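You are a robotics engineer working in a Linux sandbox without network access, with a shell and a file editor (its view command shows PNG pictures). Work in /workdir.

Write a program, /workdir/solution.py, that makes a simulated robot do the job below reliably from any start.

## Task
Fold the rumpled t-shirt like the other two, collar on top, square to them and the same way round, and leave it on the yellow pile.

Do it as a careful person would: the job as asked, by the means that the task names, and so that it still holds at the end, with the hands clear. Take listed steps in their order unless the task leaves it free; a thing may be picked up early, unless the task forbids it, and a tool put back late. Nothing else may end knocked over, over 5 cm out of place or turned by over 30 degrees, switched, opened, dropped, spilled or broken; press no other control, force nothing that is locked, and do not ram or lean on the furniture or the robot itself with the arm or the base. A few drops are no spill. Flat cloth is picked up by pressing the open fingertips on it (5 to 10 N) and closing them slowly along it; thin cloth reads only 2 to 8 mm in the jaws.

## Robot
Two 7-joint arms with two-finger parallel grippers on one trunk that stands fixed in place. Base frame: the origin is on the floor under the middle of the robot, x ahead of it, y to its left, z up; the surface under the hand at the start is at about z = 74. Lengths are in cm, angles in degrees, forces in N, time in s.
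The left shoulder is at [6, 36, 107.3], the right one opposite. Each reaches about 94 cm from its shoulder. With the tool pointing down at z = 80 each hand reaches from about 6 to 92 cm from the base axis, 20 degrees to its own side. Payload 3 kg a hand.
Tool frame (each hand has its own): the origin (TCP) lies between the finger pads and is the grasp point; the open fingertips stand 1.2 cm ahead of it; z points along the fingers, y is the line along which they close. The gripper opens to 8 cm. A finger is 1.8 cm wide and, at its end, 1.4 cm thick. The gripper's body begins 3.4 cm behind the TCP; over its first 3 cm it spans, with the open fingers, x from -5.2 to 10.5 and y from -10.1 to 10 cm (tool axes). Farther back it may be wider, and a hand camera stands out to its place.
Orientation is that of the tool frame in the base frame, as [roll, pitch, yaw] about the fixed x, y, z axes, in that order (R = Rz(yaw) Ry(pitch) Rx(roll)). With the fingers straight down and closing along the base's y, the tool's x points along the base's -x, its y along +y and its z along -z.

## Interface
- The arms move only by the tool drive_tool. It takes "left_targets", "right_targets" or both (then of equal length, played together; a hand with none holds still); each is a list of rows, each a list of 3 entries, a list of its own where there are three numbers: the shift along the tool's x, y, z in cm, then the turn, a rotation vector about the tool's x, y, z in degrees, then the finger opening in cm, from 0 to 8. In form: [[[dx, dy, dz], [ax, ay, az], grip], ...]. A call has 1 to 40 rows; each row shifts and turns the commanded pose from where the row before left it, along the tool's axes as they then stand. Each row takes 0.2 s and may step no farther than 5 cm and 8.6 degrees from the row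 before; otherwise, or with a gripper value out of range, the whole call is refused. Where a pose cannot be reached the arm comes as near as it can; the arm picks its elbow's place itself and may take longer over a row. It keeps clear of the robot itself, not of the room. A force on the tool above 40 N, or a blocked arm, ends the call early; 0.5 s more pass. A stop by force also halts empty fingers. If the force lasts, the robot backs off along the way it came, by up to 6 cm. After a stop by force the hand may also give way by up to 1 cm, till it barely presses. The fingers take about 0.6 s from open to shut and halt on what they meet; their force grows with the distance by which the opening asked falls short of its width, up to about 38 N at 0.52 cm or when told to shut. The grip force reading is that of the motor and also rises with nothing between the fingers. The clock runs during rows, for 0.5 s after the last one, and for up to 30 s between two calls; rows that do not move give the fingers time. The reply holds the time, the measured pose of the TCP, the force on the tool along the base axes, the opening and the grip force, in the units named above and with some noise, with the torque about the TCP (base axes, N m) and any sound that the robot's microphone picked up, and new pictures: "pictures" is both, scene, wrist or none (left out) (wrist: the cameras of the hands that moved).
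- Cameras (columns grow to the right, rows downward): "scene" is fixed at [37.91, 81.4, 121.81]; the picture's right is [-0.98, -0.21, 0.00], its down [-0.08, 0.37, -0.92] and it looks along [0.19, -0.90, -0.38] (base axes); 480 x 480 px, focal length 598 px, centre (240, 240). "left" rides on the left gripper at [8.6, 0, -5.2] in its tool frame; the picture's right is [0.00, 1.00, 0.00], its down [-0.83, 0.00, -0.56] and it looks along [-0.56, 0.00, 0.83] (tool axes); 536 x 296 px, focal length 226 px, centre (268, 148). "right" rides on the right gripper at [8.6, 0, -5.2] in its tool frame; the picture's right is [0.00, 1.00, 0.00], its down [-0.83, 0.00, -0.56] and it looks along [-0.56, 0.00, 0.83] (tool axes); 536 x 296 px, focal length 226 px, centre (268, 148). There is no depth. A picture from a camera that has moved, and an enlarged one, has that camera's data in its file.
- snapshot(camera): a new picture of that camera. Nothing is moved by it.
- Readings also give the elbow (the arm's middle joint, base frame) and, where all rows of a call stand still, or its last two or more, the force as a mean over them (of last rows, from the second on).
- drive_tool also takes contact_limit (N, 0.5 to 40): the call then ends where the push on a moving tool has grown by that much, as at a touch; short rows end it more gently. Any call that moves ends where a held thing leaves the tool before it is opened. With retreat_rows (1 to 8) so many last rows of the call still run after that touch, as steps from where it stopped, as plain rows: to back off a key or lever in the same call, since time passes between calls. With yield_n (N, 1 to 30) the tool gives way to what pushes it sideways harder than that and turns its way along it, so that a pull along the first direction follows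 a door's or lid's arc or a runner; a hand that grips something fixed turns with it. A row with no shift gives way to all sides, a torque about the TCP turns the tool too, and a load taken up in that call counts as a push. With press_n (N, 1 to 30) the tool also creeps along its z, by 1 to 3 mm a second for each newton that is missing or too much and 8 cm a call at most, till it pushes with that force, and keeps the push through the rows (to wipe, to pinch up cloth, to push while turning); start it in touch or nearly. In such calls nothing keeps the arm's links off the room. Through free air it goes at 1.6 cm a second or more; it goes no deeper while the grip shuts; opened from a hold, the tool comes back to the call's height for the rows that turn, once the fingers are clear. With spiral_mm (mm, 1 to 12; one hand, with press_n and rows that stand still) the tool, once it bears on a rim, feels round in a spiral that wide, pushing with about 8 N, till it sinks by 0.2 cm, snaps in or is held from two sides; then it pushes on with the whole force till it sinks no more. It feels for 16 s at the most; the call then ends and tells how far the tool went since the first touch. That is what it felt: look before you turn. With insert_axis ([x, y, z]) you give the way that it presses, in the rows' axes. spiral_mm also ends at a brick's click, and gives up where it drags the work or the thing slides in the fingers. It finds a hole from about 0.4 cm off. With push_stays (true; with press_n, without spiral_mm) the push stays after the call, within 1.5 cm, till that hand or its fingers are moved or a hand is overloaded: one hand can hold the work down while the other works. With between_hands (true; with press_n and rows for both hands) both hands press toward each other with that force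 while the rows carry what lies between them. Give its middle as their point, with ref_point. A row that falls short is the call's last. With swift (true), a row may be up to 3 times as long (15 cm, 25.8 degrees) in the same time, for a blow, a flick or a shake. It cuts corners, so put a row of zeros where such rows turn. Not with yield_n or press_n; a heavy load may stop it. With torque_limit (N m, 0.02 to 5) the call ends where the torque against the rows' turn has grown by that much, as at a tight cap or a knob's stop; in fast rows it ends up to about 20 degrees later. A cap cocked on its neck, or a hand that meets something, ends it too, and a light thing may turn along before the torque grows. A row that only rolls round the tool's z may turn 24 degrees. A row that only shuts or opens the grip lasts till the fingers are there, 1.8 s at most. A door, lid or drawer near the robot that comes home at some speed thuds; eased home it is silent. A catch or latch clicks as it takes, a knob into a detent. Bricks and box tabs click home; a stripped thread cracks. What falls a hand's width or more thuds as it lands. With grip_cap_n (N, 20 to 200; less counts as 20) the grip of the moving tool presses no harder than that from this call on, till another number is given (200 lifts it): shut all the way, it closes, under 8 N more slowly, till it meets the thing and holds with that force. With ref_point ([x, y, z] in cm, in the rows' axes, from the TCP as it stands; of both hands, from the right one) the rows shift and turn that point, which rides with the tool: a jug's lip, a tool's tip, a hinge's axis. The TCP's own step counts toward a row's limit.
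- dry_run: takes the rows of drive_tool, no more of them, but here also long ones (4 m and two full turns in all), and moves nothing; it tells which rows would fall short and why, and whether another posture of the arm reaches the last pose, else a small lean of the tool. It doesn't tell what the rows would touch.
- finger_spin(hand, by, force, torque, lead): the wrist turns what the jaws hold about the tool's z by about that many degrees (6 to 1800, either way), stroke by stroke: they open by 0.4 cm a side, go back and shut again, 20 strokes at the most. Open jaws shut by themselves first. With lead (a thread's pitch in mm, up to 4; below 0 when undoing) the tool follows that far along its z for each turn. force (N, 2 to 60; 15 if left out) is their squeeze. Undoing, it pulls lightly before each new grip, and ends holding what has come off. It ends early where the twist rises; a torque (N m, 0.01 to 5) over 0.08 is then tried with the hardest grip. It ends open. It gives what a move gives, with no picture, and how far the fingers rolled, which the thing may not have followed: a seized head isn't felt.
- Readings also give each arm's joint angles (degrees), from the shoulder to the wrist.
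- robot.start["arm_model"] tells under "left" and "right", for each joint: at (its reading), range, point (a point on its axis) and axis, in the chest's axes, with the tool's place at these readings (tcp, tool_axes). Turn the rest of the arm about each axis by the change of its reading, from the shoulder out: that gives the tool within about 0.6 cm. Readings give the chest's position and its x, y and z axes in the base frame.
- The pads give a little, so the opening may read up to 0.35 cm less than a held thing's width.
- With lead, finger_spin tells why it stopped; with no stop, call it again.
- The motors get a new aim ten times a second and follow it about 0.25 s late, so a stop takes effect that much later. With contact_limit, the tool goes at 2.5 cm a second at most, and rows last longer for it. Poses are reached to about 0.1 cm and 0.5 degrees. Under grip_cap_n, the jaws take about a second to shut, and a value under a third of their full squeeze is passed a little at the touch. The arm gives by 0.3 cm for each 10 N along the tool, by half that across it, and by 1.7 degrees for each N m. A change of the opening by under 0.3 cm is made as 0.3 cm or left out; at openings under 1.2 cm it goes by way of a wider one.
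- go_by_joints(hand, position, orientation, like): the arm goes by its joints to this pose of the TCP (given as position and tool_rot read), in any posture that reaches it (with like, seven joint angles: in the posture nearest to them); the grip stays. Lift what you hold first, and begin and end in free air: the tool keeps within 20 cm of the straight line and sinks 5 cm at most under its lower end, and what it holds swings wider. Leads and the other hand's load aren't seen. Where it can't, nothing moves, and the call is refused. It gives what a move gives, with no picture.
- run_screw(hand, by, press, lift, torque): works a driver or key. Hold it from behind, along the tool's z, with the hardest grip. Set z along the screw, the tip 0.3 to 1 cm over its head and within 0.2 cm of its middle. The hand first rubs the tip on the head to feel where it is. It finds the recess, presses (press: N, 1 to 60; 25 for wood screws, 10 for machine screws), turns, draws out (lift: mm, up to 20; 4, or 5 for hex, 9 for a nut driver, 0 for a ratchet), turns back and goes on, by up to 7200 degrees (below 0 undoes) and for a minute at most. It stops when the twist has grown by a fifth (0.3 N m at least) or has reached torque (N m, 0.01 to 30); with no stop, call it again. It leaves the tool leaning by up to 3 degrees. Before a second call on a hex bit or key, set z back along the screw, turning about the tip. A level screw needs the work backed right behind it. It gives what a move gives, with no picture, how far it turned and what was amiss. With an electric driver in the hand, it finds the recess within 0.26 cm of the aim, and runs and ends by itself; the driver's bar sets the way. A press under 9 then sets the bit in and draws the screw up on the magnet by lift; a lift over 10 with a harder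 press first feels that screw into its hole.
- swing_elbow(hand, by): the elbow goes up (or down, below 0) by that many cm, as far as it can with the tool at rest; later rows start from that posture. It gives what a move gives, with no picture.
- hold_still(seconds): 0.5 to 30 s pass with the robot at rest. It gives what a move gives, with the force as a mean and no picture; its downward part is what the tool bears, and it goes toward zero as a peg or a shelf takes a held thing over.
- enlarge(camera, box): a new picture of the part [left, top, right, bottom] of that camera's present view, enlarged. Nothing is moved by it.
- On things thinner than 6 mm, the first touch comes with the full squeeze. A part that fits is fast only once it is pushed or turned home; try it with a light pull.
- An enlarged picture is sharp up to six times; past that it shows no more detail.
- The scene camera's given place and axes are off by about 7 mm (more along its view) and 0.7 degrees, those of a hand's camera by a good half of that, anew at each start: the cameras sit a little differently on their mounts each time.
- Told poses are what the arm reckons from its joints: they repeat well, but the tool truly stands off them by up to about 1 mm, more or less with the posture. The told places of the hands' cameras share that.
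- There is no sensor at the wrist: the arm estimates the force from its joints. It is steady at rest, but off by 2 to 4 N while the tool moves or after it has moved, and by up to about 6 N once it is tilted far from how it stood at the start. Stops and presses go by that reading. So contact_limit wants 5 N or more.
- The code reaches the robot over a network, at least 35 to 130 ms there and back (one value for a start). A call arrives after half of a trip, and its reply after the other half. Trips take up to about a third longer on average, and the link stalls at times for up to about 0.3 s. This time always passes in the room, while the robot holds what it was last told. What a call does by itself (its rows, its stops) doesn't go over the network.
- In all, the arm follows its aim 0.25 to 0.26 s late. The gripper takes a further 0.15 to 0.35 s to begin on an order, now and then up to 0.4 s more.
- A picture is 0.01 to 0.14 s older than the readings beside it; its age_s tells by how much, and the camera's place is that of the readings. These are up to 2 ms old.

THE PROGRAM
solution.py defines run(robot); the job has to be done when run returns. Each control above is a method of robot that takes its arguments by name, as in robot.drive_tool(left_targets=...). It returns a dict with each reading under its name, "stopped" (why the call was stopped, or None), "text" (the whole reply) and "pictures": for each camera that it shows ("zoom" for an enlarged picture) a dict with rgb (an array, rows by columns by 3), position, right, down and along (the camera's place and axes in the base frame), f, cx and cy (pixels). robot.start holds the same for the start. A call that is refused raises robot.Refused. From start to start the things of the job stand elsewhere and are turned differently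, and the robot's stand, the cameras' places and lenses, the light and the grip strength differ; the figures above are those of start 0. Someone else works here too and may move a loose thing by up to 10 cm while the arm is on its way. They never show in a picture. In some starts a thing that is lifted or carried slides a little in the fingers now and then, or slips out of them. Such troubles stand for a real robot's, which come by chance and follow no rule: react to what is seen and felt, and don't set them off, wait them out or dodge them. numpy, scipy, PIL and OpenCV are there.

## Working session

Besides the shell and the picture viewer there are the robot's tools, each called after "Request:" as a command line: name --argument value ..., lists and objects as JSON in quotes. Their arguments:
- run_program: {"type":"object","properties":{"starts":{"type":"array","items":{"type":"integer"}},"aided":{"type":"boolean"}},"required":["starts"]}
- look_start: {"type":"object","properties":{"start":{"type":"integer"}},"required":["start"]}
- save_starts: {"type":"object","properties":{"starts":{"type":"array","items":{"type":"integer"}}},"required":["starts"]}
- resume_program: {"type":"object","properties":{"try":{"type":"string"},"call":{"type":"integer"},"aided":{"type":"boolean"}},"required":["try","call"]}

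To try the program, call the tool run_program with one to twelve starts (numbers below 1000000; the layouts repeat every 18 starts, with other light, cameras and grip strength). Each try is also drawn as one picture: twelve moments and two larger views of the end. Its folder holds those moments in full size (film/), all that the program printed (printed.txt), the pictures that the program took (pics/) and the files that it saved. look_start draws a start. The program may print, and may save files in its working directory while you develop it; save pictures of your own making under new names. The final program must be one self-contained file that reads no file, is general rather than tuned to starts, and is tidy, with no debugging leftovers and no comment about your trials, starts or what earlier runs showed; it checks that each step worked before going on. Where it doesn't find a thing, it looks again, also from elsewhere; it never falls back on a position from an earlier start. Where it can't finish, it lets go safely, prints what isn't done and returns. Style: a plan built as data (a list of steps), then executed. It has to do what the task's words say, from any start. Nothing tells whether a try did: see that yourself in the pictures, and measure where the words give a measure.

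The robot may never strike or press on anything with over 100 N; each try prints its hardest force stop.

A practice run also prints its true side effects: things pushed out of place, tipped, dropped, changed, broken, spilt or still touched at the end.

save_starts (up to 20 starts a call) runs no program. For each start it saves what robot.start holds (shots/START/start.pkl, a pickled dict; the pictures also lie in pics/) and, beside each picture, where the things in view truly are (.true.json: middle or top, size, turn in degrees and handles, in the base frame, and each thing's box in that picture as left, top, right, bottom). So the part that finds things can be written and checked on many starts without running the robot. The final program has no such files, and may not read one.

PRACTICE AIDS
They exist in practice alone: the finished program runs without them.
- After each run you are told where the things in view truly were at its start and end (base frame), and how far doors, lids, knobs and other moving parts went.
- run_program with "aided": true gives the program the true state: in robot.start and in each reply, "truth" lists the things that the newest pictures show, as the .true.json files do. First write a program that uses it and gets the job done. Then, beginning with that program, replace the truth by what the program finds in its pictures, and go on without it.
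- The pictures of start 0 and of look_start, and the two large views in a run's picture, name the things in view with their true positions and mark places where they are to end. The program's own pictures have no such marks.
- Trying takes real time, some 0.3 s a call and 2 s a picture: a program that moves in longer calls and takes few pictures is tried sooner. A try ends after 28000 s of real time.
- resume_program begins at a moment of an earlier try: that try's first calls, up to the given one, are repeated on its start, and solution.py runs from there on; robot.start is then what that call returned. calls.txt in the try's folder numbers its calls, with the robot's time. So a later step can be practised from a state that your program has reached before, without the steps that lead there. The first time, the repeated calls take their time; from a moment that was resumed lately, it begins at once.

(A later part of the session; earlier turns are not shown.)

```bash
cd /workdir && sed -n 262,452p src/c_job.py
```

```text
        for hand in HANDS:
            arms.move(**{hand: (arms.position(hand) + vec(0, 0, 0.5),)})
        arms.move(**{h: (None, None, 5.0) for h in HANDS})
        for hand in HANDS:
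            if arms.position(hand)[2] < TABLE + 15:
                arms.move(**{hand: (arms.position(hand) + vec(-2, 0, 10),)})

    # ---- spreading the shirt

    def spread(self):
        """Hangs the shirt from one lowest point after another, till it has two opposite ends, and draws it on to the table."""
        holder = self.pick_up()
        for turn in range(5):
            length = self.take_lowest_point(holder, 7.0 if turn else 0.3)
            if turn == 4 or (turn and length > DIAGONAL):
                break
            self.arms.go(**{holder: (None, None, OPEN)})
            self.arms.travel(**{holder: (self.arms.position(holder) + vec(0, 8 * SIDE[holder], 10),)})
            holder = OTHER[holder]
        self.lay_out(length - 1.5)

    def pick_up(self):
        """Pinches the shirt well inside its outline, or lifts it off the pile; returns the hand that did."""
        hand = "left" if self.middle[1] > -12 else "right"
        on_pile = self.pile_distance(self.middle) < 0
        if on_pile:
            point, height = self.middle, PILE_TOP + 6.0
        else:
            sight = self.shirt_in(self.look_down(hand, self.middle, 34), 2.0)
            log("SHOW #%d" % _N[0], "pick")  #D
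            self.middle = sight.points.mean(0)
            inner = sight.grid.xy[sight.depths > min(3.5, sight.depths.max() - 0.3)]
            point, height = inner[np.argmin(np.linalg.norm(inner - shoulder(hand)[:2], axis=1))], 4.0
        self.pinch({hand: (point, bearing(point - shoulder(hand)[:2]))}, height)
        if self.pile_distance(point) < 15:
            self.arms.go(**{hand: carrying(hand, point, bearing(point - shoulder(hand)[:2]), 30)})
        return hand

    def take_lowest_point(self, holder, margin):
        """Hangs the shirt from one hand, lays its lowest part out and pinches a corner of that; returns its length."""
        arms, picker, side = self.arms, OTHER[holder], SIDE[holder]
        spot = vec(max(self.near + 13, 46), self.spot(17))
        top = vec(max(self.near + 9, 46), spot[1] + 6 * side, TABLE + 53)
        facing = tool(-90 * side)
        watch = (vec(spot[0] - 4, spot[1] - 38 * side, TABLE + 24), tool(80 * side, 28), OPEN)
        rise = vec(arms.position(holder)[:2] * 0.6 + top[:2] * 0.4, max(TABLE + 24, arms.position(holder)[2]))
        arms.go(speed=40.0, spin=90.0, **{holder: [(rise,), (top, reaching(holder, top, facing))],
                                          picker: [(watch[0], None, OPEN), watch]})
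        self.middle = spot
        arms.call("hold_still", seconds=0.5)
        self.check_hold(holder)
        length = hanging_length(arms.look(picker), arms.position(holder))
        log("length", length)  #D
        touch = vec(spot, TABLE + length + 0.5)
        end = touch + vec(0, 29 * side, -min(24, length - 5))
        over = (vec(spot[0], spot[1] - 8 * side, TABLE + 20), tool(90 * side), OPEN)
        arms.go(spin=60.0, **{holder: [(touch, reaching(holder, touch, facing)), (end, facing)], picker: [(None,), over]})
        self.check_hold(holder)
        sight = self.shirt_in(arms.look(picker), around=spot + vec(0, 6 * side), radius=22)
        log("LOW #%d" % _N[0])  #D
        tip, inward = tip_of(sight, vec(0, -side), margin)
        self.pinch({picker: (tip + 2.7 * inward, 90 * side + np.clip(wrap(bearing(inward) - 90 * side), -35, 35))})
        return length

    def lay_out(self, span, drop=30):
        """Holds the shirt taut between the hands and draws it on to the table."""
        arms = self.arms
        middle = self.spot(span / 2 + 3)
        last = min(self.near + drop + 6, 78)

        def both(*stations):
            return {h: [carrying(h, vec(x, middle + SIDE[h] * gap / 2), -90 * SIDE[h], height) for x, height, gap in stations]
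                    for h in HANDS}

        x = np.mean([arms.position(h)[0] for h in HANDS])
        arms.go(spin=60.0, **both((min(x, self.near + 22), drop - 5, span - 10), (max(last - drop - 4, 40), drop + 4, span)))
        self.check_hold(*HANDS)
        arms.go(**both((max(last - drop - 4, 36), drop - 3, span), (last - 6, 4, span), (last, 1.5, span - 1)))
        self.middle = vec(last - 14, middle)
        self.check_hold(*HANDS)
        self.let_go(*HANDS)

    # ---- laying the shirt flat

    def lay_flat(self):
        """Lays the shirt out anew from the best holds that it offers, till it lies face down with the hem ahead."""
        by_hem_in_a_row = 0
        for _ in range(7):
            sight = self.overview()
            hem = find_hem(sight)
            face_up = hem and is_face_up(sight, hem)
            log("shape hem", hem and hem.frame.origin, hem and hem.frame.angle, "up", face_up)  #D
            if face_up is False and self.lies_ready(sight, hem):
                return
            if self.arms.state["clock"] > PAR["until"]: raise Undone("time")  #D
            holds, turn = choose_holds(sight, hem if by_hem_in_a_row < 2 else None, face_up)
            by_hem_in_a_row = by_hem_in_a_row + 1 if holds.up[0] < 0 else 0
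            self.lay(holds, turn)
        raise Undone("the shirt does not lie flat")

    def lies_ready(self, sight, hem):
        """Whether the shirt lies flat and within reach; its frame runs from the middle of the hem to that of the collar."""
        flat = fit_shape(sight, [vec(hem.frame.origin, hem.frame.angle)])
        if abs(wrap(flat.frame.angle - 180)) > 12 or norm(flat.frame.origin - self.bench.origin) > 6 or not is_flat(sight, flat):
            return False
        tips = collar_tips(sight.view, flat.frame)
        spread = 7.5 < tips[0, 1] - tips[1, 1] < 11.0
        overhangs = flat.frame.world(NAPE)[0] < self.near - 1
        self.sight, self.shirt = sight, Frame(flat.frame.origin, flat.frame.angle + spread * bearing(tips.mean(0)))
        ends = self.corner_grips(Frame(self.shirt.origin, self.shirt.angle - 180), self.pile_size[1])
        log("ready?", flat.frame.origin - self.bench.origin, wrap(self.shirt.angle - 180), "tips", tips[:, 1], "neck", [self.shirt.local(t["neck"][:2]) for t in self.arms.state.get("truth") or [] if "neck" in t], "short", [pinching(h, point + way, yaw)[1] for h, (point, way, yaw) in ends.items()])  #D
        return (spread or overhangs) and self.shortfall(ends) < 0.2

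    def laying_frame(self, holds, turn):
        """Where to lay the shirt: origin at its trailing end, x the way it is drawn.  If it is to lie crosswise,
        one end comes in front of the robot, where either hand can take either corner."""
        x = max(self.near + 18, 48)
        if turn and self.away > 0:
            return Frame((x, max(self.free[0] + 6, -8)), 90)
        if turn:
            return Frame((x, min(self.free[1] - 6, 8)), -90)
        if holds.up[0] < 0:
            return Frame(self.bench.world((PATTERN[:, 0].max(), 0)), 0)
        if holds.up[0] > 0:
            return Frame((max(self.near + 5, 39), self.bench.origin[1]), 0)
        ends = np.sort(PATTERN[:, 0] * holds.sideways[0])[[0, -1]]
        y = np.clip(-6 * holds.sideways[0], self.free[0] + 4 - ends[0], self.free[1] - 4 - ends[1])
        return Frame((x - PATTERN[:, 1].max(), y), 0)

    def lay(self, holds, turn):
        """Hangs the shirt from two holds and draws it on to the table, ahead or, after a quarter turn, sideways."""
        arms, up, frame = self.arms, holds.up, self.laying_frame(holds, turn)
        log("lay", up, holds.points, holds.places, holds.yaws, "turn", holds.turn, "to", frame.origin, frame.angle)  #D
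        beside = {h: holds.points[h] @ holds.sideways + 1.5 * SIDE[h] for h in HANDS}
        if up[0] < 0:
            self.pinch_edges({h: (holds.places[h] - HEM_HOLD[0] * holds.ways[h], holds.ways[h], holds.yaws[h]) for h in HANDS}, 2.8, corner=True)
            self.tighten(*HANDS)
            beside = {h: SIDE[h] * min(HEM_HOLD[1] + 0.8, (beside["left"] - beside["right"]) / 2 + 1.0) for h in HANDS}
        else:
            self.pinch({h: (holds.places[h], holds.yaws[h]) for h in HANDS})
        facing = -90 * self.away * turn
        mirror = np.sign(heading(facing + 90) @ frame.axes[1])
        drops = {h: (HEM_HOLD if up[0] < 0 else holds.points[h]) @ up - (PATTERN @ up).min() - 1.6 for h in HANDS}
        tracks = [(drops[h] + along, mirror * beside[h]) for h in HANDS for along in range(-12, 5, 2)]
        while self.pile_distance(frame.world(tracks)).min() < 5:
            frame.origin[1] += 0.5 * self.away

        def place(hand, along):
            return frame.world((along, mirror * beside[hand])), facing - 90 * SIDE[hand]

        first = -5 if turn else max(-8, 26 - frame.origin[0])
        self.swing({h: (*place(h, first), drops[h] + 4) for h in HANDS})
        arms.go(**{h: [carrying(h, *place(h, along), height)
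                       for along, height in ((first + 2, drops[h] - 1), (drops[h] - 7, 5), (drops[h], 1.5))] for h in HANDS})
        self.middle = frame.world((np.ptp(PATTERN @ up) / 2, mirror * np.mean(list(beside.values()))))
        self.check_hold(*HANDS)
        self.let_go(*HANDS, sweep=frame.axes[0] * 2.5)

    def swing(self, goals, speed=32.0, splay=0):
        """Lifts the hands to {hand: (point, yaw, height)}, turning them round each other."""
        arms = self.arms
        starts = {h: (arms.position(h)[:2], yaw_of(h, arms.position(h), arms.rotation(h)), arms.position(h)[2] - TABLE) for h in HANDS}
        ends = []
        for holds in (starts, goals):
            line = holds["left"][0] - holds["right"][0]
            ends.append(vec(holds["right"][0] + line / 2, wrap(bearing(line) - 90), norm(line)))
        paths = {h: [] for h in HANDS}
        for share, rise in ((0.08, 0.3), (0.3, 0.6), (0.55, 0.8), (0.8, 0.95), (1, 1)):
            x, y, turn, gap = ends[0] + (ends[1] - ends[0]) * share
            for h in HANDS:
                point = vec(x, y) + heading(turn + 90) * gap / 2 * SIDE[h]
                yaw = starts[h][1] + (goals[h][1] - starts[h][1]) * share
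                paths[h].append(carrying(h, point, yaw, starts[h][2] + (goals[h][2] - starts[h][2]) * rise, heading(yaw) * splay))
        arms.go(speed=speed, spin=70.0, **paths)
        arms.raise_elbows()
        self.check_hold(*HANDS)

    # ---- folding

    def fold_over(self, held, line, height, raised=None):
        """Carries what the fingers hold at {hand: point} in an arc over a line, along the x of the line's frame."""
        arms, paths = self.arms, {h: [] for h in held}
        for hand, point in held.items():
            behind, beside = line.local(point)
            yaw = yaw_of(hand, arms.position(hand), arms.rotation(hand))
            for angle in np.linspace(105 if hand == raised else 30, 180, 7):
                cos, sin = heading(angle)
                lean = line.axes[0] * (-32 - 14 * cos) * (hand == raised) + heading(yaw) * WIDE_SPLAY * (raised is None)
                paths[hand].append(carrying(hand, line.world((behind * cos - angle / 180, beside)), yaw, height - 0.85 * behind * sin, lean))
        arms.go(speed=16.0, **paths)
        self.check_hold(*held)
```

```bash
cd /workdir && cat src/b_vision.py; cat dev/hooks.py dev/e20.py dev/build.sh dev/load.py
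```

```text
# ---------------------------------------------------------------- pictures

class Grid:
    """A map of a horizontal rectangle; its rows run along x, its columns along y."""

    def __init__(self, low, high, cell=0.2):
        self.low, self.cell = vec(low), cell
        axes = [np.arange(a, b, cell) for a, b in zip(low, high)]
        self.xy = np.stack(np.meshgrid(*axes, indexing="ij"), -1)
        self.shape = self.xy.shape[:2]

    def index(self, points):
        return (np.asarray(points) - self.low) / self.cell

    def fill(self, polygon):
        mask = np.zeros(self.shape, np.uint8)
        cv2.fillPoly(mask, [np.round(self.index(polygon)[:, ::-1] * 16).astype(np.int32)], 1, shift=4)
        return mask > 0

    def sample(self, image, points):
        return ndimage.map_coordinates(image, np.moveaxis(self.index(points), -1, 0), order=1, mode="nearest")

    def depth(self, mask):
        """Signed distance from the outline of a mask, positive inside."""
        inside = ndimage.distance_transform_edt(mask)
        outside = ndimage.distance_transform_edt(~mask)
        return np.where(mask, inside - 0.5, 0.5 - outside) * self.cell

    def blobs(self, mask, least=15.0):
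        """Connected parts of a mask, the largest first."""
        labels, count = ndimage.label(mask)
        areas = np.bincount(labels.ravel())[1:] * self.cell ** 2
        return [labels == i + 1 for i in np.argsort(-areas) if areas[i] >= least]

    def outline(self, mask):
        contours, _ = cv2.findContours(mask.astype(np.uint8), cv2.RETR_EXTERNAL, cv2.CHAIN_APPROX_NONE)
        return max(contours, key=len)[:, 0, ::-1] * self.cell + self.low


class View:
    """A picture of a hand's camera."""

    def __init__(self, picture):
        self.rgb = np.asarray(picture["rgb"], np.float32)
        self.origin = vec(picture["position"])
        self.axes = np.array([picture["right"], picture["down"], picture["along"]], float)
        self.focal = picture["f"]
        self.centre = vec(picture["cx"], picture["cy"]) - 0.5

    def project(self, points):
        local = (points - self.origin) @ self.axes.T
        return local[..., :2] / np.maximum(local[..., 2:], 1e-3) * self.focal + self.centre

    def rectify(self, places, height):
        """The colours of an array of places at that height, and which of them the open fingers leave in view."""
        pixels = self.project(np.dstack([places, np.full(places.shape[:2], height)])).astype(np.float32)
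        rgb = cv2.remap(self.rgb, pixels[..., 0], pixels[..., 1], cv2.INTER_LINEAR, borderMode=cv2.BORDER_REPLICATE)
        right, down = np.moveaxis((pixels - self.centre) / self.focal, -1, 0)
        seen = np.all((pixels >= 1) & (pixels <= vec(self.rgb.shape[1::-1]) - 2), -1)
        return rgb, seen & ~((down > 0.27) & (np.abs(right) > 0.33) & (np.abs(right) < 0.1 + 1.8 * down))


class Sight:
    """The shirt on a map of the table; cells that are hidden or off the table may be cloth or not."""

    def __init__(self, view, grid, rgb, mask, seen):
        self.view, self.grid, self.rgb, self.mask = view, grid, rgb, mask
        self.points = grid.xy[mask]
        self.depths = grid.depth(mask)
        self.room = grid.depth(mask | ~seen)
        self.clearance = grid.depth(seen)
        outline = grid.outline(mask)
        self.outline = outline[self.in_view(outline)]

    def in_view(self, points):
        return self.grid.sample(self.clearance, points) > 0.7

    def depth(self, points):
        return self.grid.sample(self.depths, np.atleast_2d(points))


def yellowness(rgb):
    """How much blue is lacking; shade hardly changes it."""
    smooth = cv2.GaussianBlur(rgb, (0, 0), 0.7) + 4
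    return np.log(smooth[..., 1] / smooth[..., 2])


def cloth_mask(rgb, valid):
    """Yellow cloth with the paint spots on it, told from the bare table by its colour."""
    score = yellowness(rgb)
    if valid.sum() < 100:
        return np.zeros_like(valid)
    bare = np.percentile(score[valid], 12)
    strong = valid & (score > bare + 0.4)
    if strong.sum() < 30:
        return np.zeros_like(valid)
    plain = valid & (score < bare + 0.2)
    mask = valid & (score > np.median(score[plain]) * 0.58 + np.median(score[strong]) * 0.42)
    return ndimage.binary_opening(ndimage.binary_fill_holes(mask), iterations=1)


def table_edges(views):
    """The near, right and left edge of the table under the cloth, as long, straight and sharp steps in brightness."""
    grid = Grid((16, -125), (80, 95), 0.4)
    xs, ys = grid.xy[:, 0, 0], grid.xy[0, :, 1]
    along, sideways, cloths, seens = [], [], [], []
    for view in views:
        rgb, seen = view.rectify(grid.xy, TABLE)
        light = np.log(rgb.mean(2) + 8)
        cloths.append(seen & (yellowness(rgb) > np.median(yellowness(rgb)[seen]) + 0.35))
        seens.append(ndimage.binary_erosion(seen, iterations=4) & (grid.depth(cloths[-1]) < -3.5))
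        for steps, image, seen in ((along, light, seens[-1]), (sideways, light.T, seens[-1].T)):
            slope = ndimage.gaussian_filter(image, (1, 4), order=(1, 0))
            sharp = np.clip((slope - ndimage.median_filter(slope, (15, 1))) / 0.012, -1, 1) * seen
            steps.append(sharp * np.abs(sharp) * grid.cell)
    lengths = ndimage.maximum_filter1d(np.maximum(along, 0).sum(2), 3).sum(0) * (np.abs(xs - 39) < 18)
    near = xs[np.argmax(ndimage.uniform_filter1d(lengths, 3))]
    cloth = grid.xy[np.any(cloths, 0) & (grid.xy[..., 0] > near)]
    if lengths.max() < 80 or len(cloth) < 500:
        raise Setback("the table with the shirts was not seen")
    rows, inside = (xs > near + 1) & (xs < near + 30), np.median(cloth[:, 1])
    edges = []
    for side in (-1, 1):
        falls = (-side * np.array(sideways)[:, :, rows].sum(2)).max(0) * (side * (ys - inside) > 0)
        ends = ys[falls > 12] if falls.max() > 12 else ys[np.any(seens, 0)[rows].sum(0) > 15][[0, -1]]
        ends = ends[side * (ends - inside) > 0]
        edges.append(side * np.min(side * ends) + 0.5 * side)
    return near, edges[0], edges[1]


def rectangle(points):
    """The least rectangle round points: a frame in its middle, with x along its length and ahead, and its size."""
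    middle, (a, b), angle = cv2.minAreaRect(np.float32(points))
    return Frame(middle, wrap(2 * (angle if a > b else angle + 90)) / 2), vec(max(a, b), min(a, b))


def corners(size):
    return np.array([[1, 1], [-1, 1], [-1, -1], [1, -1]]) * size / 2


def tip_of(sight, direction, margin):
    """The most pointed place within a margin of the cloth's end in a direction, and the way from there into the cloth."""
    reach = sight.outline @ direction
    ends = sight.outline[reach > reach.max() - margin]
    around = np.linalg.norm(ends[:, None] - sight.points[::3], axis=2) < 10
    tip = ends[np.argmin(around.mean(1) - 0.0015 * ends @ direction)]
    return tip, unit(sight.points[np.linalg.norm(sight.points - tip, axis=1) < 4.5].mean(0) - tip)


def edge_near(view, point, way, height=0.4):
    """Where the cloth begins on the line through a point, in a close view."""
    steps, offsets = np.meshgrid(np.arange(-3.5, 5.05, 0.1), np.arange(-0.7, 0.75, 0.1))
    places = point + steps[..., None] * way + offsets[..., None] * across(way)
    score = np.median(yellowness(view.rectify(places, TABLE + height)[0]), 0)
    bare, cloth = np.percentile(score[:30], 15), np.percentile(score[-45:], 85)
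    if cloth - bare < 0.25:
        raise Setback("the edge of the shirt is not where it was")
    inside = score > (cloth + bare) / 2
    return point + way * steps[0, np.argmin(np.cumsum(inside - 0.5))]


def hanging_length(view, grip):
    """How far the cloth hangs below a grip, seen from the side."""
    sideways = vec(across(unit(grip[:2] - view.origin[:2])), 0)
    drops, shifts = np.meshgrid(np.arange(5, grip[2] - TABLE + 3, 0.25), np.arange(-14, 14, 0.25), indexing="ij")
    pixels = np.float32(view.project(grip + shifts[..., None] * sideways - drops[..., None] * vec(0, 0, 1)))
    rgb = cv2.remap(view.rgb, pixels[..., 0], pixels[..., 1], cv2.INTER_LINEAR)
    labels, count = ndimage.label(cloth_mask(rgb, rgb.sum(2) > 0))
    if not count:
        raise Setback("the shirt does not hang from the hand")
    return float(drops[labels == 1 + np.argmax(np.bincount(labels.ravel())[1:])].max())


def find_collar(view, frame, height):
    """The lowest point of the seam round a neck at the far end of a frame, in that frame; None if there is no such seam."""
    grid = Grid((-18, -16), (18, 16), 0.15)
    rgb, seen = view.rectify(frame.world(grid.xy), TABLE + height)
    light = np.log(rgb[..., :2].mean(2) + 8)
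    dark = np.clip((cv2.GaussianBlur(light, (0, 0), 4) - cv2.GaussianBlur(light, (0, 0), 1.2)) / 0.02, -1, 1)
    dark *= grid.depth(cloth_mask(rgb, seen)) > 0.7
    lows = Grid((-1, -6), (9, 6), 0.15).xy.reshape(-1, 1, 2)
    arc = vec(1, 0) - np.array([heading(angle) for angle in np.linspace(-65, 65, 40)])
    scores = np.max([grid.sample(dark, lows + radius * arc).mean(1) for radius in np.arange(4.6, 7.1, 0.3)], 0)
    log("collar", scores.max(), lows[np.argmax(scores), 0])  #D
    return lows[np.argmax(scores), 0] if scores.max() > 0.68 else None

import time, pickle, traceback
np.set_printoptions(precision=1, suppress=True)
PAR = {}
_LOG = open("log.txt", "w"); _T0 = time.time(); _N = [0]
def log(*a):
    print(*[("%.2f" % x if isinstance(x, float) else x) for x in a], file=_LOG, flush=True)
def note(job, tag):
    L = job.arms.state
    log("  ", tag, "#%d" % _N[0], "t", L["clock"], *[f"{h[0]} {L[h+'_position']} Fz{L[h+'_force'][2]} w{L[h+'_grip_width']} g{L[h+'_finger_force']}" for h in HANDS])
_call = Arms.call
def _logged(self, control, **k):
    r = _call(self, control, **k); _N[0] += 1
    ex = [l for l in r["text"].split("\n") if ("reach" in l or "stopped" in l or "left the" in l or "sound" in l) and "as much as was asked" not in l]
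    if ex: log("   !!", "#%d" % _N[0], ex)
    tr = None
    for t in r.get("truth") or []:
        if "own_corners" in t and r["pictures"]:
            tr = t; log("   TRUE #%d" % _N[0], t["own_corners"], "neck", t["neck"], "open", t["lies_open"], "top", t["top_z"])
    for c, p in r["pictures"].items():
        pickle.dump({**p, "truth": r.get("truth"), "state": {k: v for k, v in self.state.items() if k.startswith(("left", "right", "clock"))}}, open("p%03d_%s.pkl" % (_N[0], c), "wb"))
    return r
Arms.call = _logged
def extra_look(job):
    for c in ("left", "right", "scene"): job.arms.call("snapshot", camera=c)
def save(job, name="job"):
    pickle.dump({k: (("F", v.origin, v.angle) if isinstance(v, Frame) else v) for k, v in job.__dict__.items() if k not in ("arms", "sight")}, open(name + ".pkl", "wb"))
def restore(job, path):
    job.sight = None
    job.__dict__.update({k: (Frame(*v[1:]) if isinstance(v, tuple) and isinstance(v[0], str) else v) for k, v in pickle.load(open(path, "rb")).items()})
    return job
def true_shirt(job):
    for t in job.arms.state.get("truth") or []:
        if "own_corners" in t: return np.array(t["own_corners"])
import sys
def peek(job, tag, *hands):
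    for h in hands:
        job.arms.call("snapshot", camera=h); log("GLIMPSE #%d" % _N[0], tag, h)

_run = run
def run(robot):
    global SETBACKS
    SETBACKS = 8
    h = int(abs(robot.start["left_position"][1] * 100 + robot.start["right_position"][0] * 100))
    PAR.update(until=420, lean=(20, 30)[h % 2], lean2=(0, 20)[h // 2 % 2], reject=h // 4 % 3 == 0)
    log("PAR", PAR)
    try:
        _run(robot)
    except Exception:
        log(traceback.format_exc())
#!/bin/bash
cd /workdir; cat src/*.py dev/hooks.py "$@" > solution.py; python3 -m py_compile solution.py && date
import sys,glob,json,re,os,pickle
sys.path.insert(0,'/workdir/dev')
import geo
from PIL import Image
for _f in sorted(glob.glob('/workdir/src/*.py')): exec(compile(open(_f).read(),_f,'exec'))
np.set_printoptions(precision=1,suppress=True,linewidth=200)
def pics(run): return sorted(f for f in glob.glob(f'/workdir/runs/{run}/pics/*.png') if '/000_' not in f)
def V(f): return View(geo.load(f))
def up(im): return np.ascontiguousarray(np.clip(im,0,255).astype(np.uint8)[::-1,::-1])
def tile(ims,cols,out='/workdir/view/m.png'):
    h=max(i.shape[0] for i in ims); w=max(i.shape[1] for i in ims); rows=(len(ims)+cols-1)//cols
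    W=np.zeros((rows*(h+2),cols*(w+2),3),np.uint8)
    for k,i in enumerate(ims): W[k//cols*(h+2):k//cols*(h+2)+i.shape[0],k%cols*(w+2):k%cols*(w+2)+i.shape[1]]=i
    Image.fromarray(W).save(out)
def label(im,t):
    cv2.putText(im,str(t),(3,14),cv2.FONT_HERSHEY_SIMPLEX,.45,(255,0,0),1,cv2.LINE_AA); return im
def P(run,n=None):
    fs=sorted(glob.glob(f'/workdir/runs/{run}/p[0-9]*.pkl'))
    if n is None: return fs
    return pickle.load(open(fs[n] if n<0 else glob.glob(f'/workdir/runs/{run}/p{n:03d}_*.pkl')[0],'rb'))
def tshirt(p):
    for t in p.get('truth') or []:
        if 'own_corners' in t: return t
def topdown(p,centre=None,r=32,cell=.17,z=74.4,marks=True):
    t=tshirt(p)
    if centre is None: centre=vec(t['centre'][:2])
    g=Grid(centre-r,centre+r,cell); rgb,seen=View(p).rectify(g.xy,z); im=np.clip(rgb,0,255).astype(np.uint8)
    if t and marks:
        for q,c in zip(t['own_corners']+[t['neck']],[(255,0,0),(255,0,0),(0,0,255),(0,0,255),(0,160,0)]):
            i=g.index(vec(q[:2])); cv2.circle(im,(int(i[1]),int(i[0])),3,c,-1)
    return up(im)
def mkjob(run,n=None):
    j=Job.__new__(Job); f=sorted(glob.glob(f'/workdir/runs/{run}/job*.pkl')); f=f[0] if n is None else [g for g in f if g.endswith('%03d.pkl'%n)][0]
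    j.__dict__.update({k: (Frame(*v[1:]) if isinstance(v, tuple) and isinstance(v[0], str) else v) for k, v in pickle.load(open(f,'rb')).items()})
    if isinstance(j.pile,tuple): j.pile,j.pile_size=Frame(j.pile[0],wrap(2*bearing(j.pile[2]))/2),j.pile[1][::-1]
    return j
def canvas(p,c,r=32,cell=.17,z=74.4):
    G=Grid(c-r,c+r,cell); return G,np.clip(View(p).rectify(G.xy,z)[0],0,255).astype(np.uint8)
def dots(im,G,pts,col=(0,0,255),r=0):
    for q in G.index(np.array(pts).reshape(-1,2)): cv2.circle(im,(int(round(q[1])),int(round(q[0]))),r,col,-1)
# layout: near, right, left, pile x, y, collar direction
LAY={0:(30,-86,44.6,51.5,-29.6,-31),1:(30.2,-76.6,54.2,55,-22.1,29),2:(34.8,-90,40.2,64,-38.4,33),3:(35.6,-120,9.8,56.5,-65.6,24),4:(39.6,-88,45,60.7,-36.2,28),5:(26.4,-90.6,39.4,51.3,-34,5),
6:(30,-77,53.8,57.4,-18.3,-16),7:(35.2,-71,59,61.3,-20,24),8:(40.4,-81,49,63.2,-21.7,10),9:(40.4,-86,43.8,65.7,-31.3,5),10:(29.6,-93,35.2,57.6,-43.6,4),11:(45.2,-81,49.4,66.8,-29,22),
12:(30,-86,50,51.6,-31.2,6),13:(32,-88,46,55.9,-35.1,3),14:(24.8,-77,54.6,48,-18.6,21),15:(45.6,-91,39.4,65.5,-33.6,-8),16:(30,-91,39.8,48.5,-40.6,23),17:(45,-88,42,67.1,-31.2,4)}

_N=[0]; PAR={}; QUIET=[0]
def log(*a):
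    if not QUIET[0]: print(*[("%.2f" % x if isinstance(x, float) else x) for x in a])
```

```bash
cd /workdir && cat src/b_wshape.py src/b_xholds.py; cat dev/mock.py; ls; ls runs 2>/dev/null | tail -20
```

```text
# ---------------------------------------------------------------- the shape of a t-shirt

# Half of the flat outline: (distance from the hem, distance from the middle line).
HEM, ARMPIT, CUFF_LOW, CUFF_HIGH, SHOULDER, NECK, NAPE = HALF = np.array(
    [[0, 16.1], [28.2, 15.0], [23.6, 20.0], [31.2, 25.4], [38.8, 14.6], [42.3, 5.3], [41.2, 0]])
MIDDLE = vec(22, 0)
MIRROR = vec(1, -1)
PATTERN = np.vstack([HALF, HALF[-2::-1] * MIRROR])
PATTERN_GRID = Grid((-20, -45), (65, 45), 0.25)
PATTERN_DEPTH = PATTERN_GRID.depth(PATTERN_GRID.fill(PATTERN))


def densely(polygon, step=1.0):
    """Points along a closed polygon."""
    ends = np.roll(polygon, -1, 0)
    return np.vstack([np.linspace(a, b, int(np.ceil(norm(b - a) / step)), endpoint=False) for a, b in zip(polygon, ends)])


class Shape:
    """The pattern as it lies on the table: placed in a frame, the part to the right of a crease folded over."""

    def __init__(self, values):
        self.frame = Frame(values[:2], values[2])
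        angle, offset = values[3:] if len(values) > 3 else (0, -80)
        self.crease = Frame(MIDDLE + heading(angle + 90) * offset, angle)

    def world(self, points):
        local = self.crease.local(points)
        return self.frame.world(self.crease.world(np.stack([local[..., 0], np.abs(local[..., 1])], -1)))

    def way(self, direction, flap):
        """Where a direction in one part of the pattern points on the table."""
        return (direction @ self.crease.axes.T * MIRROR ** flap) @ self.crease.axes @ self.frame.axes

    def flap(self, point):
        """0 for a point of the pattern that lies in the larger part, 1 for one that is folded over."""
        return int(self.crease.local(point)[1] < 0)

    def layers(self, points):
        """How deep points of the table lie within each of the two parts."""
        local = self.crease.local(self.frame.local(points))
        return np.array([np.minimum(PATTERN_GRID.sample(PATTERN_DEPTH, self.crease.world(local * flip)), local[..., 1])
                         for flip in (1, MIRROR)])


def flat_guesses(grid, mask):
    """The places where the flat pattern overlaps best with a mask."""
    cells = Grid(grid.xy[mask].mean(0) - 48, grid.xy[mask].mean(0) + 48, 1.5)
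    seen = np.float32(grid.sample(np.pad(mask[1:-1, 1:-1], 1).astype(float), cells.xy)) - 0.3
    patch = Grid((-36, -36), (36.1, 36.1), cells.cell)
    found = []
    for angle in range(0, 360, 6):
        turned = Frame((0, 0), angle)
        shape = np.float32(patch.fill(turned.world(PATTERN - MIDDLE)))
        _, score, _, (column, row) = cv2.minMaxLoc(cv2.matchTemplate(seen, shape, cv2.TM_CCORR))
        found.append((score / shape.sum(), vec(cells.xy[row, column] + 36 - turned.world(MIDDLE), angle)))
    return best_apart(found, 2, 3)


def folded_guesses(grid, mask, edge):
    """The creases along a straight side of a mask whose folded shapes overlap best with it."""
    cells = Grid((-60, 0), (60, 55), 1.5)
    inner = PATTERN_GRID.xy[::4, ::4][PATTERN_DEPTH[::4, ::4] > 0]
    middle = edge.local(grid.xy[mask])[:, 0].mean()
    seen = grid.sample(np.pad(mask[1:-1, 1:-1], 1).astype(float), edge.world(cells.xy + vec(middle, 0) + 0.75)) > 0.5
    found = []
    for angle in range(0, 360, 4):
        turned = Frame(MIDDLE, angle).local(inner)
        for offset in np.arange(*np.percentile(turned[:, 1], [4, 52]), 1.5):
            shape = np.zeros(cells.shape, bool)
            shape[tuple(cells.index(np.c_[turned[:, 0], np.abs(turned[:, 1] - offset)]).astype(int).T)] = True
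            shift = int(round(np.nonzero(shape)[0].mean() - np.nonzero(seen)[0].mean()))
            shape = np.roll(shape, -shift, 0)
            crease = Frame(MIDDLE + heading(angle + 90) * offset, angle)
            origin = edge.world(crease.local((0, 0)) + vec(middle - shift * cells.cell, 0))
            found.append(((shape & seen).sum() / (shape | seen).sum(), vec(origin, edge.angle - angle, angle, offset)))
    return best_apart(found, 3, 4)


def best_apart(found, index, count):
    """The best of some scored guesses whose angles differ."""
    chosen = []
    for _, guess in sorted(found, key=lambda f: -f[0]):
        if len(chosen) < count and all(abs(wrap(guess[index] - other[index])) > 15 for other in chosen):
            chosen.append(guess)
    return chosen


def straight_sides(outline):
    """Frames along the longest straight sides of an outline, with the inside to their left."""
    hull = cv2.approxPolyDP(cv2.convexHull(np.float32(outline)), 1.2, True)[:, 0]
    sides = []
    for a, b in sorted(zip(hull, np.roll(hull, -1, 0)), key=lambda side: -norm(side[1] - side[0]))[:3]:
        if norm(b - a) > 24:
            inward = Frame(a, bearing(b - a)).local(outline)[:, 1].mean() > 0
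            sides.append(Frame(a, bearing(b - a)) if inward else Frame(b, bearing(a - b)))
    return sides


def fit_shape(sight, guesses):
    """The shape that fits best, starting from some guesses; its match is the share of the outline that it explains."""
    grid, outline, rim = sight.grid, sight.outline[::4], densely(PATTERN)

    def misfit(values):
        shape = Shape(values)
        return np.r_[shape.layers(outline).max(0), np.minimum(grid.sample(sight.room, shape.world(rim)), 0)]

    fits = [optimize.least_squares(misfit, guess, loss="cauchy", f_scale=0.6, max_nfev=25, x_scale=[1, 1, 2, 2, 1][:len(guess)])
            for guess in guesses]
    best = min(fits, key=lambda fit: fit.cost)
    shape = Shape(best.x)
    shape.match = float(np.mean(np.abs(best.fun[:len(outline)]) < 1.0))
    return shape


def find_shape(sight):
    """How the shirt lies: flat, or else folded over once."""
    flat = fit_shape(sight, flat_guesses(sight.grid, sight.mask))
    guesses = [guess for side in straight_sides(sight.outline) for guess in folded_guesses(sight.grid, sight.mask, side)]
    if flat.match > 0.72 or not guesses:
        return flat
    return max(flat, fit_shape(sight, guesses), key=lambda shape: shape.match)


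def find_hem(sight):
    """The flat shape that ends at the hem, if the outline has a square end as wide as a shirt's body; else None."""
    points, found = sight.grid.xy[::2, ::2][sight.mask[::2, ::2]], []
    for angle in range(0, 360, 2):
        turned = Frame((0, 0), angle)
        u, v = turned.local(points).T
        end = np.percentile(u, 0.5)
        beside = v[u < end + 17]
        right, left = np.percentile(beside, [0.5, 99.5])
        if 26.5 < left - right < 35 and u.max() - end > 27:
            fill = len(beside) * (2 * sight.grid.cell) ** 2 / (17 * (left - right))
            found.append((fill, *turned.world((end, (left + right) / 2)), angle))
    log("hem fill", max(found, default=[0])[0])  #D
    return Shape(max(found)[1:]) if found and max(found)[0] > 0.9 else None


def is_face_up(sight, shape):
    """Whether the print shows on the body of the shirt."""
    u, v = np.moveaxis(shape.frame.local(sight.grid.xy), -1, 0)
    score = yellowness(sight.rgb)[(np.abs(u - 16) < 9) & (np.abs(v) < 10) & (sight.depths > 2)]
    log("print", (score < np.median(score) * 0.6).sum() * sight.grid.cell ** 2)  #D
    return bool((score < np.median(score) * 0.6).sum() * sight.grid.cell ** 2 > 1.0)


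def edge_agrees(sight, shape, points, tolerance=1.3):
    """The share of these points of the pattern's edge that lie on the outline, of those in view."""
    places = shape.world(points)
    places = places[sight.in_view(places)]
    return float(np.mean(np.abs(sight.depth(places)) < tolerance)) if len(places) else 1.0


def collar_tips(view, frame):
    """The two ends of the collar of a shirt that lies flat in a frame, in that frame."""
    grid = Grid((33, -13), (48, 13), 0.1)
    points = grid.xy[grid.blobs(cloth_mask(*view.rectify(frame.world(grid.xy), TABLE + 0.3)), 0)[0]]
    return np.array([points[np.argmax(points @ (1, 0.15 * side))] for side in (1, -1)])


def is_flat(sight, shape):
    """Whether the body lies spread out, with something of both sleeves beside it."""
    rim = densely(PATTERN)
    hem, flanks = rim[rim[:, 0] < 0.1], rim[(rim[:, 0] > 0.1) & (rim[:, 0] < 21)]
    top = rim[(rim[:, 0] > 38) & (np.abs(rim[:, 1]) < 12)]
    u, v = shape.frame.local(sight.points).T
    sleeves = [np.sum((u > 18) & (v * side > 16.5)) * sight.grid.cell ** 2 for side in (1, -1)]
    agreement = [edge_agrees(sight, shape, part, slack) for part, slack in ((hem, 1.5), (flanks, 1.3), (top, 2.0))]
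    log("flat?", np.array(agreement) * 100, np.array(sleeves))  #D
    return min(agreement) > 0.8 and min(sleeves) > 3

# ---------------------------------------------------------------- where to hold the shirt

# Pairs of points of the pattern from which it hangs flat: (direction that then points up, first holds, second holds).
ALONG_TOP = np.array([[30.8, 22.3], [32.3, 20.4], [33.8, 18.5], [35.0, 16.9], [36.2, 15.2], [37.2, 13.4], [37.9, 11.8],
                      [38.5, 10.2], [39.1, 8.6], [39.7, 7.0]])
ON_SLEEVE = np.array([[30.8, 22.3], [33.8, 18.5], [26.2, 19.8]])
HEM_HOLD = vec(1.2, 14.1)
CORNER_HOLD = vec(2.0, 14.7)
BY_SIDE = [(vec(0, side), ON_SLEEVE * (1, side), [CORNER_HOLD * (1, side)]) for side in (1, -1)]
BY_SHOULDERS = [(vec(1, 0), ALONG_TOP, ALONG_TOP * MIRROR)]
JAWS = 3.6   # opening of the fingers for a pinch


class Holds:
    """Two points of the pattern, one for each hand, and where they lie on the table."""

    def __init__(self, shape, up, left, right):
        self.up = up
        self.sideways = across(up) * np.sign((left - right) @ across(up))
        self.points = {"left": left, "right": right}
        self.places = {h: shape.world(p) for h, p in self.points.items()}
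        self.yaws = {h: bearing(shape.way(-self.sideways * SIDE[h], shape.flap(p))) for h, p in self.points.items()}
        self.ways = {h: shape.way(-up, shape.flap(p)) for h, p in self.points.items()}
        self.turn = wrap(bearing(self.places["left"] - self.places["right"]) - 90)

    def within_reach(self):
        return (abs(self.turn) < 104 and norm(self.places["left"] - self.places["right"]) > 19
                and all(pinching(h, self.places[h], self.yaws[h])[1] < 0.3 for h in HANDS))


def lies_free(sight, shape, point, up):
    """Whether the fingers find one flat piece of the shirt, and no other, at a point near the pattern's edge."""
    fingers = shape.world(point + np.outer(np.linspace(-0.6, 0.6, 5) * JAWS, up))
    rim = densely(PATTERN)
    return (abs(shape.crease.local(point)[1]) > 3.5 and sight.in_view(fingers).all()
            and shape.layers(fingers)[1 - shape.flap(point)].max() < -0.3 and sight.depth(fingers[2])[0] > 0.3
            and edge_agrees(sight, shape, rim[np.linalg.norm(rim - point, axis=1) < 3.5], 1.6) > 0.6)


def free_holds(sight, shape, pairs):
    """The holds of these pairs that can be taken, the best first."""
    found = []
    for up, *lists in pairs:
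        firsts, seconds = ([(rank, p) for rank, p in enumerate(points) if lies_free(sight, shape, p, up)] for points in lists)
        for (rank, first), (other_rank, second) in itertools.product(firsts, seconds):
            for holds in (Holds(shape, up, first, second), Holds(shape, up, second, first)):
                if holds.within_reach():
                    found.append((rank + other_rank + abs(holds.turn) / 20, holds))
    return [holds for _, holds in sorted(found, key=lambda f: f[0])]


def hem_holds(sight, shape):
    """The holds at the corners of the hem that can be taken, as its outline shows them."""
    u, v = shape.frame.local(sight.points).T
    points = []
    for side in (1, -1):
        beside = side * (np.max(side * v[u < 5]) - 2.0)
        points.append(vec(u[np.abs(v - beside) < 0.5].min() + HEM_HOLD[0], beside))
    if not sight.in_view(shape.world(np.array(points) - vec(1.4, 0))).all():
        return []
    found = [Holds(shape, vec(-1, 0), *pair) for pair in (points, points[::-1])]
    return sorted((holds for holds in found if holds.within_reach()), key=lambda holds: abs(holds.turn))


def choose_holds(sight, hem, face_up):
    """The holds for laying the shirt out next, and whether it is to be laid crosswise, as it must to turn it round."""

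    def ends_face_down(holds):
        """It does if the left hand holds the wearer's right side."""
        return face_up in (None, holds.sideways[1] > 0)

    by_hem = hem_holds(sight, hem) if hem else []
    for holds in filter(ends_face_down, by_hem):
        return holds, False
    shape = find_shape(sight)
    log("fit", shape.match, "crease", wrap(shape.crease.angle), shape.crease.local((22, 0))[1], "angle", wrap(shape.frame.angle))  #D
    by_shoulders, by_side = (free_holds(sight, shape, pairs) if shape.match > 0.55 else [] for pairs in (BY_SHOULDERS, BY_SIDE))
    for holds in [*filter(ends_face_down, by_shoulders), *by_side]:
        return holds, False
    for holds in by_shoulders + by_hem:
        return holds, True
    raise Undone("the shirt offers no good hold")
# offline smoke test: ideal kinematics, painted scene.  usage: mock.py LAYOUT [parity]
exec(open('/workdir/dev/load.py').read())
def note(*a): pass
def peek(*a): pass
def save(*a): pass
PAR.update(until=999,lean=30,lean2=20)
L=LAY[int(sys.argv[1])]; parity=len(sys.argv)<3; QUIET[0]=int(os.environ.get('Q',0))
SC={}
def disc(c,r): return np.array([c+r*heading(a)*(1+.15*np.sin(a/20)) for a in range(0,360,15)])
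def rect(f,u0,u1,w): return f.world([[u0,w],[u1,w],[u1,-w],[u0,-w]])
PILE=Frame(L[3:5],L[5]); SC['polys']=[disc(vec(L[0]+22,L[4]+38),11)]; SC['spots']=[]; SC['top']=[]
class Robot:
    class Refused(Exception): pass
    def __init__(s):
        s.p={'left':vec(59,31,107),'right':vec(61,-21,110)}; s.r={h:tool() for h in HANDS}; s.w={h:8. for h in HANDS}; s.t=0; s.start=s.reply(); s.worst=0
    def reply(s,stopped=None,pics={}):
        d={'clock':s.t,'stopped':stopped,'text':'','pictures':pics}
        for h in HANDS: d.update({h+'_position':list(s.p[h]),h+'_tool_rot':list(s.r[h].as_euler('xyz',degrees=True)),h+'_grip_width':max(s.w[h],.3),h+'_finger_force':30,h+'_force':[0,0,0],h+'_joint angles':[0]*7})
        return d
    def drive_tool(s,left_targets=None,right_targets=None,swift=False,contact_limit=None,**k):
        T={h:t for h,t in zip(HANDS,(left_targets,right_targets)) if t}; s.t+=.5; over={}
        for i in range(len(next(iter(T.values())))):
            s.t+=.2
            for h in T:
                sh,tu,g=T[h][i]; m=3 if swift else 1
                assert norm(sh)<=5*m and norm(tu)<=8.6*m and 0<=g<=8,(sh,tu,g)
                s.p[h]=s.p[h]+s.r[h].apply(sh); s.r[h]=s.r[h]*Rotation.from_rotvec(tu,degrees=True); s.w[h]=g
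                st=stretch(h,s.p[h],s.r[h]); yw=abs(yaw_of(h,s.p[h],s.r[h])-easy_yaw(h,s.p[h]))
                if st>72 or yw>160: over[h]=max(over.get(h,(0,)),(round(st,1),round(yw),tuple(s.p[h].round())))
                top=s.p[h]-s.r[h].apply([0,0,29])
                if top[2]>134 and top[0]>L[0]+38: over['shelf']=top
                if contact_limit==5 and s.p[h][2]<TABLE+1.7: s.p[h][2]=TABLE+1.7; return s.reply('touch')
            if norm(s.p['left']-s.p['right'])<12: over['near']=norm(s.p['left']-s.p['right'])
        if over: print('   OVER',[f.name for f in traceback.extract_stack()[3:-1]],over)
        return s.reply()
    def hold_still(s,seconds): s.t+=seconds; return s.reply()
    def snapshot(s,camera):
        if camera=='scene': return s.reply()
        r=s.r[camera]; pic=dict(position=s.p[camera]+r.apply([8.6,0,-5.2]),right=r.apply([0,1,0]),down=r.apply([-.83,0,-.56]),along=r.apply([-.56,0,.83]),f=226,cx=268,cy=148,rgb=np.zeros((296,536,3)))
        v=View(pic); rays=np.dstack([(np.stack(np.meshgrid(np.arange(536),np.arange(296)),-1)-v.centre)/v.focal,np.ones((296,536))])@v.axes; G=Grid((-20,-150),(140,120),.15)
        def at(z): return v.origin[:2]+rays[...,:2]*((z-v.origin[2])/np.minimum(rays[...,2:],-1e-3))
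        q=at(TABLE); im=np.where(((q[...,0]>L[0])&(q[...,1]>L[1])&(q[...,1]<L[2]))[...,None],200.,90.)*np.ones(3)
        for z,polys,col in ((.5,SC['polys'],(220,180,60)),(.5,SC['spots'],(230,230,230)),(2,[rect(PILE,-10.9,10.9,9.1)],(220,180,60)),(3.2,[rect(PILE,-10.9,10.9,9.1)],(220,180,60)),(6.5,SC['top'],(220,180,60))):
            if polys: a=G.sample(np.any([G.fill(p) for p in polys],0).astype(np.float32),at(TABLE+z))[...,None]; im=im*(1-a)+a*np.array(col)
        pic['rgb']=im.astype(np.uint8); return s.reply(pics={camera:pic})
import traceback
def wrapm(name,before=None,after=None):
    f=getattr(Job,name)
    def g(self,*a,**k):
        if before: before(self,*a,**k)
        r=f(self,*a,**k)
        if after: after(self,*a,**k)
        return r
    setattr(Job,name,g)
    for i,s in enumerate(PLAN): PLAN[i]=tuple(g if x is f else x for x in s)
def hanging_length(*a): return 49.
def put(shape,face):
    SC['shape']=shape; SC['face']=face
    G=Grid((0,-100),(110,90),.2); SC['polys']=[G.outline(shape.layers(G.xy).max(0)>0)]
    SC['spots']=[disc(shape.frame.world(p),1) for p in ((22,2),(18,-3),(25,-4))] if face else []
def low(j,holder,margin): SC['polys']=[disc(vec(max(j.near+13,46),j.spot(17)+4*SIDE[holder]),7)]
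def diag(j,*a):
    put(Shape(vec(min(j.near+36,78)-10.7,j.middle[1]-14,45.6,46,4.6)),False); SC['face0']=not parity
def laid(j,holds,turn):
    f=j.laying_frame(holds,turn); up=holds.up; ang=f.angle-bearing(up); face=SC.pop('face0',SC['face'])
    right=(holds.sideways[1]>0)==face     # left hand on the wearer's right
    mirror=np.sign(heading(-90*j.away*turn+90)@f.axes[1])
    if up[0]: face=(right==(mirror>0))==(up[0]>0); o=f.world((0,0)) if up[0]>0 else f.world((42.3,0))
    else: ang=f.angle+90*holds.sideways[0]; o=f.world((25.4,0))
    put(Shape(vec(o,ang)),face)
def fold1(j): put(Shape(vec(SC['shape'].frame.origin,SC['shape'].frame.angle,180*(j.first>0),-9.1)),False)
def fold2(j): SC['polys']=[rect(SC['shape'].frame,0,42,9.1)]
def half(j): SC['polys']=[rect(SC['shape'].frame,20.5,42.7,9.1)]
def onpile(j): SC['polys']=[]; SC['top']=[rect(PILE,-11,11,9.1)]
wrapm('take_lowest_point',low); wrapm('lay_out',None,diag); wrapm('lay',None,laid); wrapm('fold_first_side',None,fold1); wrapm('fold_second_side',None,fold2); wrapm('fold_in_half',None,half); wrapm('lay_on_pile',None,onpile)
def slid(j,goal,tilt):
    PILE.origin=vec(goal)
    if SC['top']: onpile(j)
wrapm('slide_pile',None,slid)
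def find_collar(view,frame,h): return vec(4.1,0) if abs(wrap(frame.angle-PILE.angle))<90 else None
def collar_tips(view,frame): return np.array([[42,4.6],[42,-4.6]])
SETBACKS=1
R=Robot(); run(R); print('sim time %.0f'%R.t)
__pycache__
dev
old
pics
runs
shots
solution.py
src
start0
view
035_start58
035_start60
035_start61
035_start63
035_start64
035_start68
035_start69
035_start71
036_start105
036_start111
036_start74
036_start75
036_start81
036_start82
036_start84
036_start85
036_start87
036_start88
036_start89
036_start93
```

```bash
cd /workdir && grep -n -E "STEP|SETBACK|fold side|edge shift|first fold|SHOW|PEEK|ready|survey" runs/036_start89/log.txt | cut -c1-220 | sed -n 1,80p; cat dev/peeks.py; cat dev/st.sh
```

```text
2:STEP find the shirt and the pile #0 0.00
9:survey 45.20 -91.50 39.10 [ 66.6 -31.1] 3.42 [22.4 18.4] [76.8 22.4] bench [83.2  3.8]
10:STEP spread the shirt #5 4.90
12:SHOW #7 pick
59:STEP lay it flat, face down #64 100.00
61:SHOW #66 102.50
72:SHOW #78 127.00
78:PEEK #80 left
80:PEEK #81 right
81:edge shift [array([-0.8, -1.1]), array([-0.4, -0.1])]
88:SHOW #92 148.90
93:ready? [ 0.5 -0.8] 2.65 tips [ 5.3 -4.6] neck [array([40.8, -1.5])] short [-0.05618208108008105, -0.05661608609965185]
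94:STEP fold one side in #92 148.90
95:fold side 1 [ 82.3 -12.1] [ 51.5 -15.7]
97:PEEK #95 left
98:edge shift [array([ 0. , -0.1])]
102:PEEK #101 right
103:edge shift [array([-0.1,  2.4])]
107:STEP check that fold #111 183.10
109:SHOW #113 186.10
110:first fold [-0.4  0.1  0.6  0.9  1.3  1.4  1.3  1.1  1.   0.9  0.7] other side -14.42
111:STEP fold the other side in #113 186.10
112:fold side -1 [83.  17.7] [52.1 23.5]
114:PEEK #116 right
115:edge shift [array([ 0. , -0.1])]
119:PEEK #122 left
120:SETBACK #122 Setback('the edge of the shirt is not where it was')
121:STEP check that fold #127 209.30
123:SHOW #130 215.30
124:first fold [-0.4  0.1  0.6  0.9  1.3  1.4  1.3  1.4  1.1  1.1  0.7] other side -14.42
125:STEP fold the other side in #130 215.30
126:fold side -1 [83.  17.7] [53.1 16.5]
128:PEEK #133 right
129:edge shift [array([ 0., -0.])]
133:PEEK #139 left
134:SETBACK #139 Setback('the edge of the shirt is not where it was')
135:STEP check that fold #144 233.60
137:SHOW #146 237.20
138:first fold [-0.6 -0.1  0.6  0.8  1.3  1.4  1.3  1.4  1.2  1.1  0.7] other side -14.44
139:STEP fold the other side in #146 237.20
140:fold side -1 [82.4 18.1] [49.1 15.1]
142:PEEK #149 right
143:edge shift [array([-0. ,  0.4])]
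147:PEEK #155 left
148:SETBACK #155 Setback('the edge of the shirt is not where it was')
149:STEP check that fold #160 255.30
151:SHOW #164 265.10
152:first fold [-0.7 -0.1  0.4  0.8  1.3  1.4  1.3  1.4  1.2  1.1  0.9] other side -14.44
153:STEP fold the other side in #164 265.10
154:fold side -1 [82.2 18.3] [59.1 14.5]
156:PEEK #167 right
157:edge shift [array([-0. ,  0.1])]
161:PEEK #173 left
162:SETBACK #173 Setback('the edge of the shirt is not where it was')
163:STEP check that fold #178 285.40
165:SHOW #180 289.50
166:first fold [-0.8 -0.1  0.4  0.8  1.3  1.4  1.3  1.4  1.2  1.1  0.9] other side -14.65
167:STEP fold the other side in #180 289.50
168:fold side -1 [81.2 18.1] [50.5 12.7]
170:PEEK #183 right
171:edge shift [array([ 0. , -0.1])]
175:PEEK #189 left
176:edge shift [array([ 0.2, -2.1])]
180:STEP check the width #199 320.30
182:SHOW #201 323.40
184:SETBACK #201 Undone('the sides are not folded straight')
185:STEP find the shirt and the pile #204 327.20
192:survey 45.20 -91.50 39.10 [ 66.6 -31.1] 3.52 [22.4 18.4] [61.2  3.2] bench [83.2  4.1]
193:STEP spread the shirt #209 331.10
195:SHOW #211 pick
235:STEP lay it flat, face down #259 411.50
237:SHOW #261 413.90
249:SHOW #274 440.20
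253:SETBACK #274 Undone('time')
254:STEP find the shirt and the pile #277 443.30
exec(open('/workdir/dev/load.py').read())
r=sys.argv[1]; ims=[]
for l in open(f'/workdir/runs/{r}/log.txt'):
    m=re.match(r'(SHAPE|SHOW|PEEK) #(\d+) ?(.*)',l)
    if m:
        p=P(r,int(m[2]))
        if m[1]=='PEEK': im=np.ascontiguousarray(p['rgb'][:,68:468]) if p['rgb'].shape[1]>500 else cv2.resize(p['rgb'],(400,400))
        else:
            rad=float(sys.argv[3]) if len(sys.argv)>3 else 28; im=topdown(p,cell=rad/200,r=rad)
        ims.append(label(im,'#%s %s'%(m[2],m[3][:40])))
tile(ims,int(sys.argv[2]) if len(sys.argv)>2 else 4)
#!/bin/bash
# story of each start in a batch
for d in $(ls -d /workdir/runs/$1_start* | sort -V); do echo "== ${d##*/}"; grep -E "${2:-^(PAR|SETBACK|lay |flat\?|Traceback|first fold|measure|length|taut|SHOW.*end|.*Error)|!!}" $d/log.txt | grep -v "arm can: row 1'" | sed -E 's/array//g; s/np.float64//g; s/([0-9]\.[0-9])[0-9]+/\1/g; s/; the commanded pose is now the measured one//' | sed -E "s/\{'left'.*turn/ turn/; s/stopped in row/row/; s/ hand out of reach, approached as far as the arm can/ OOR/" | cut -c1-${W:-150}; done
```

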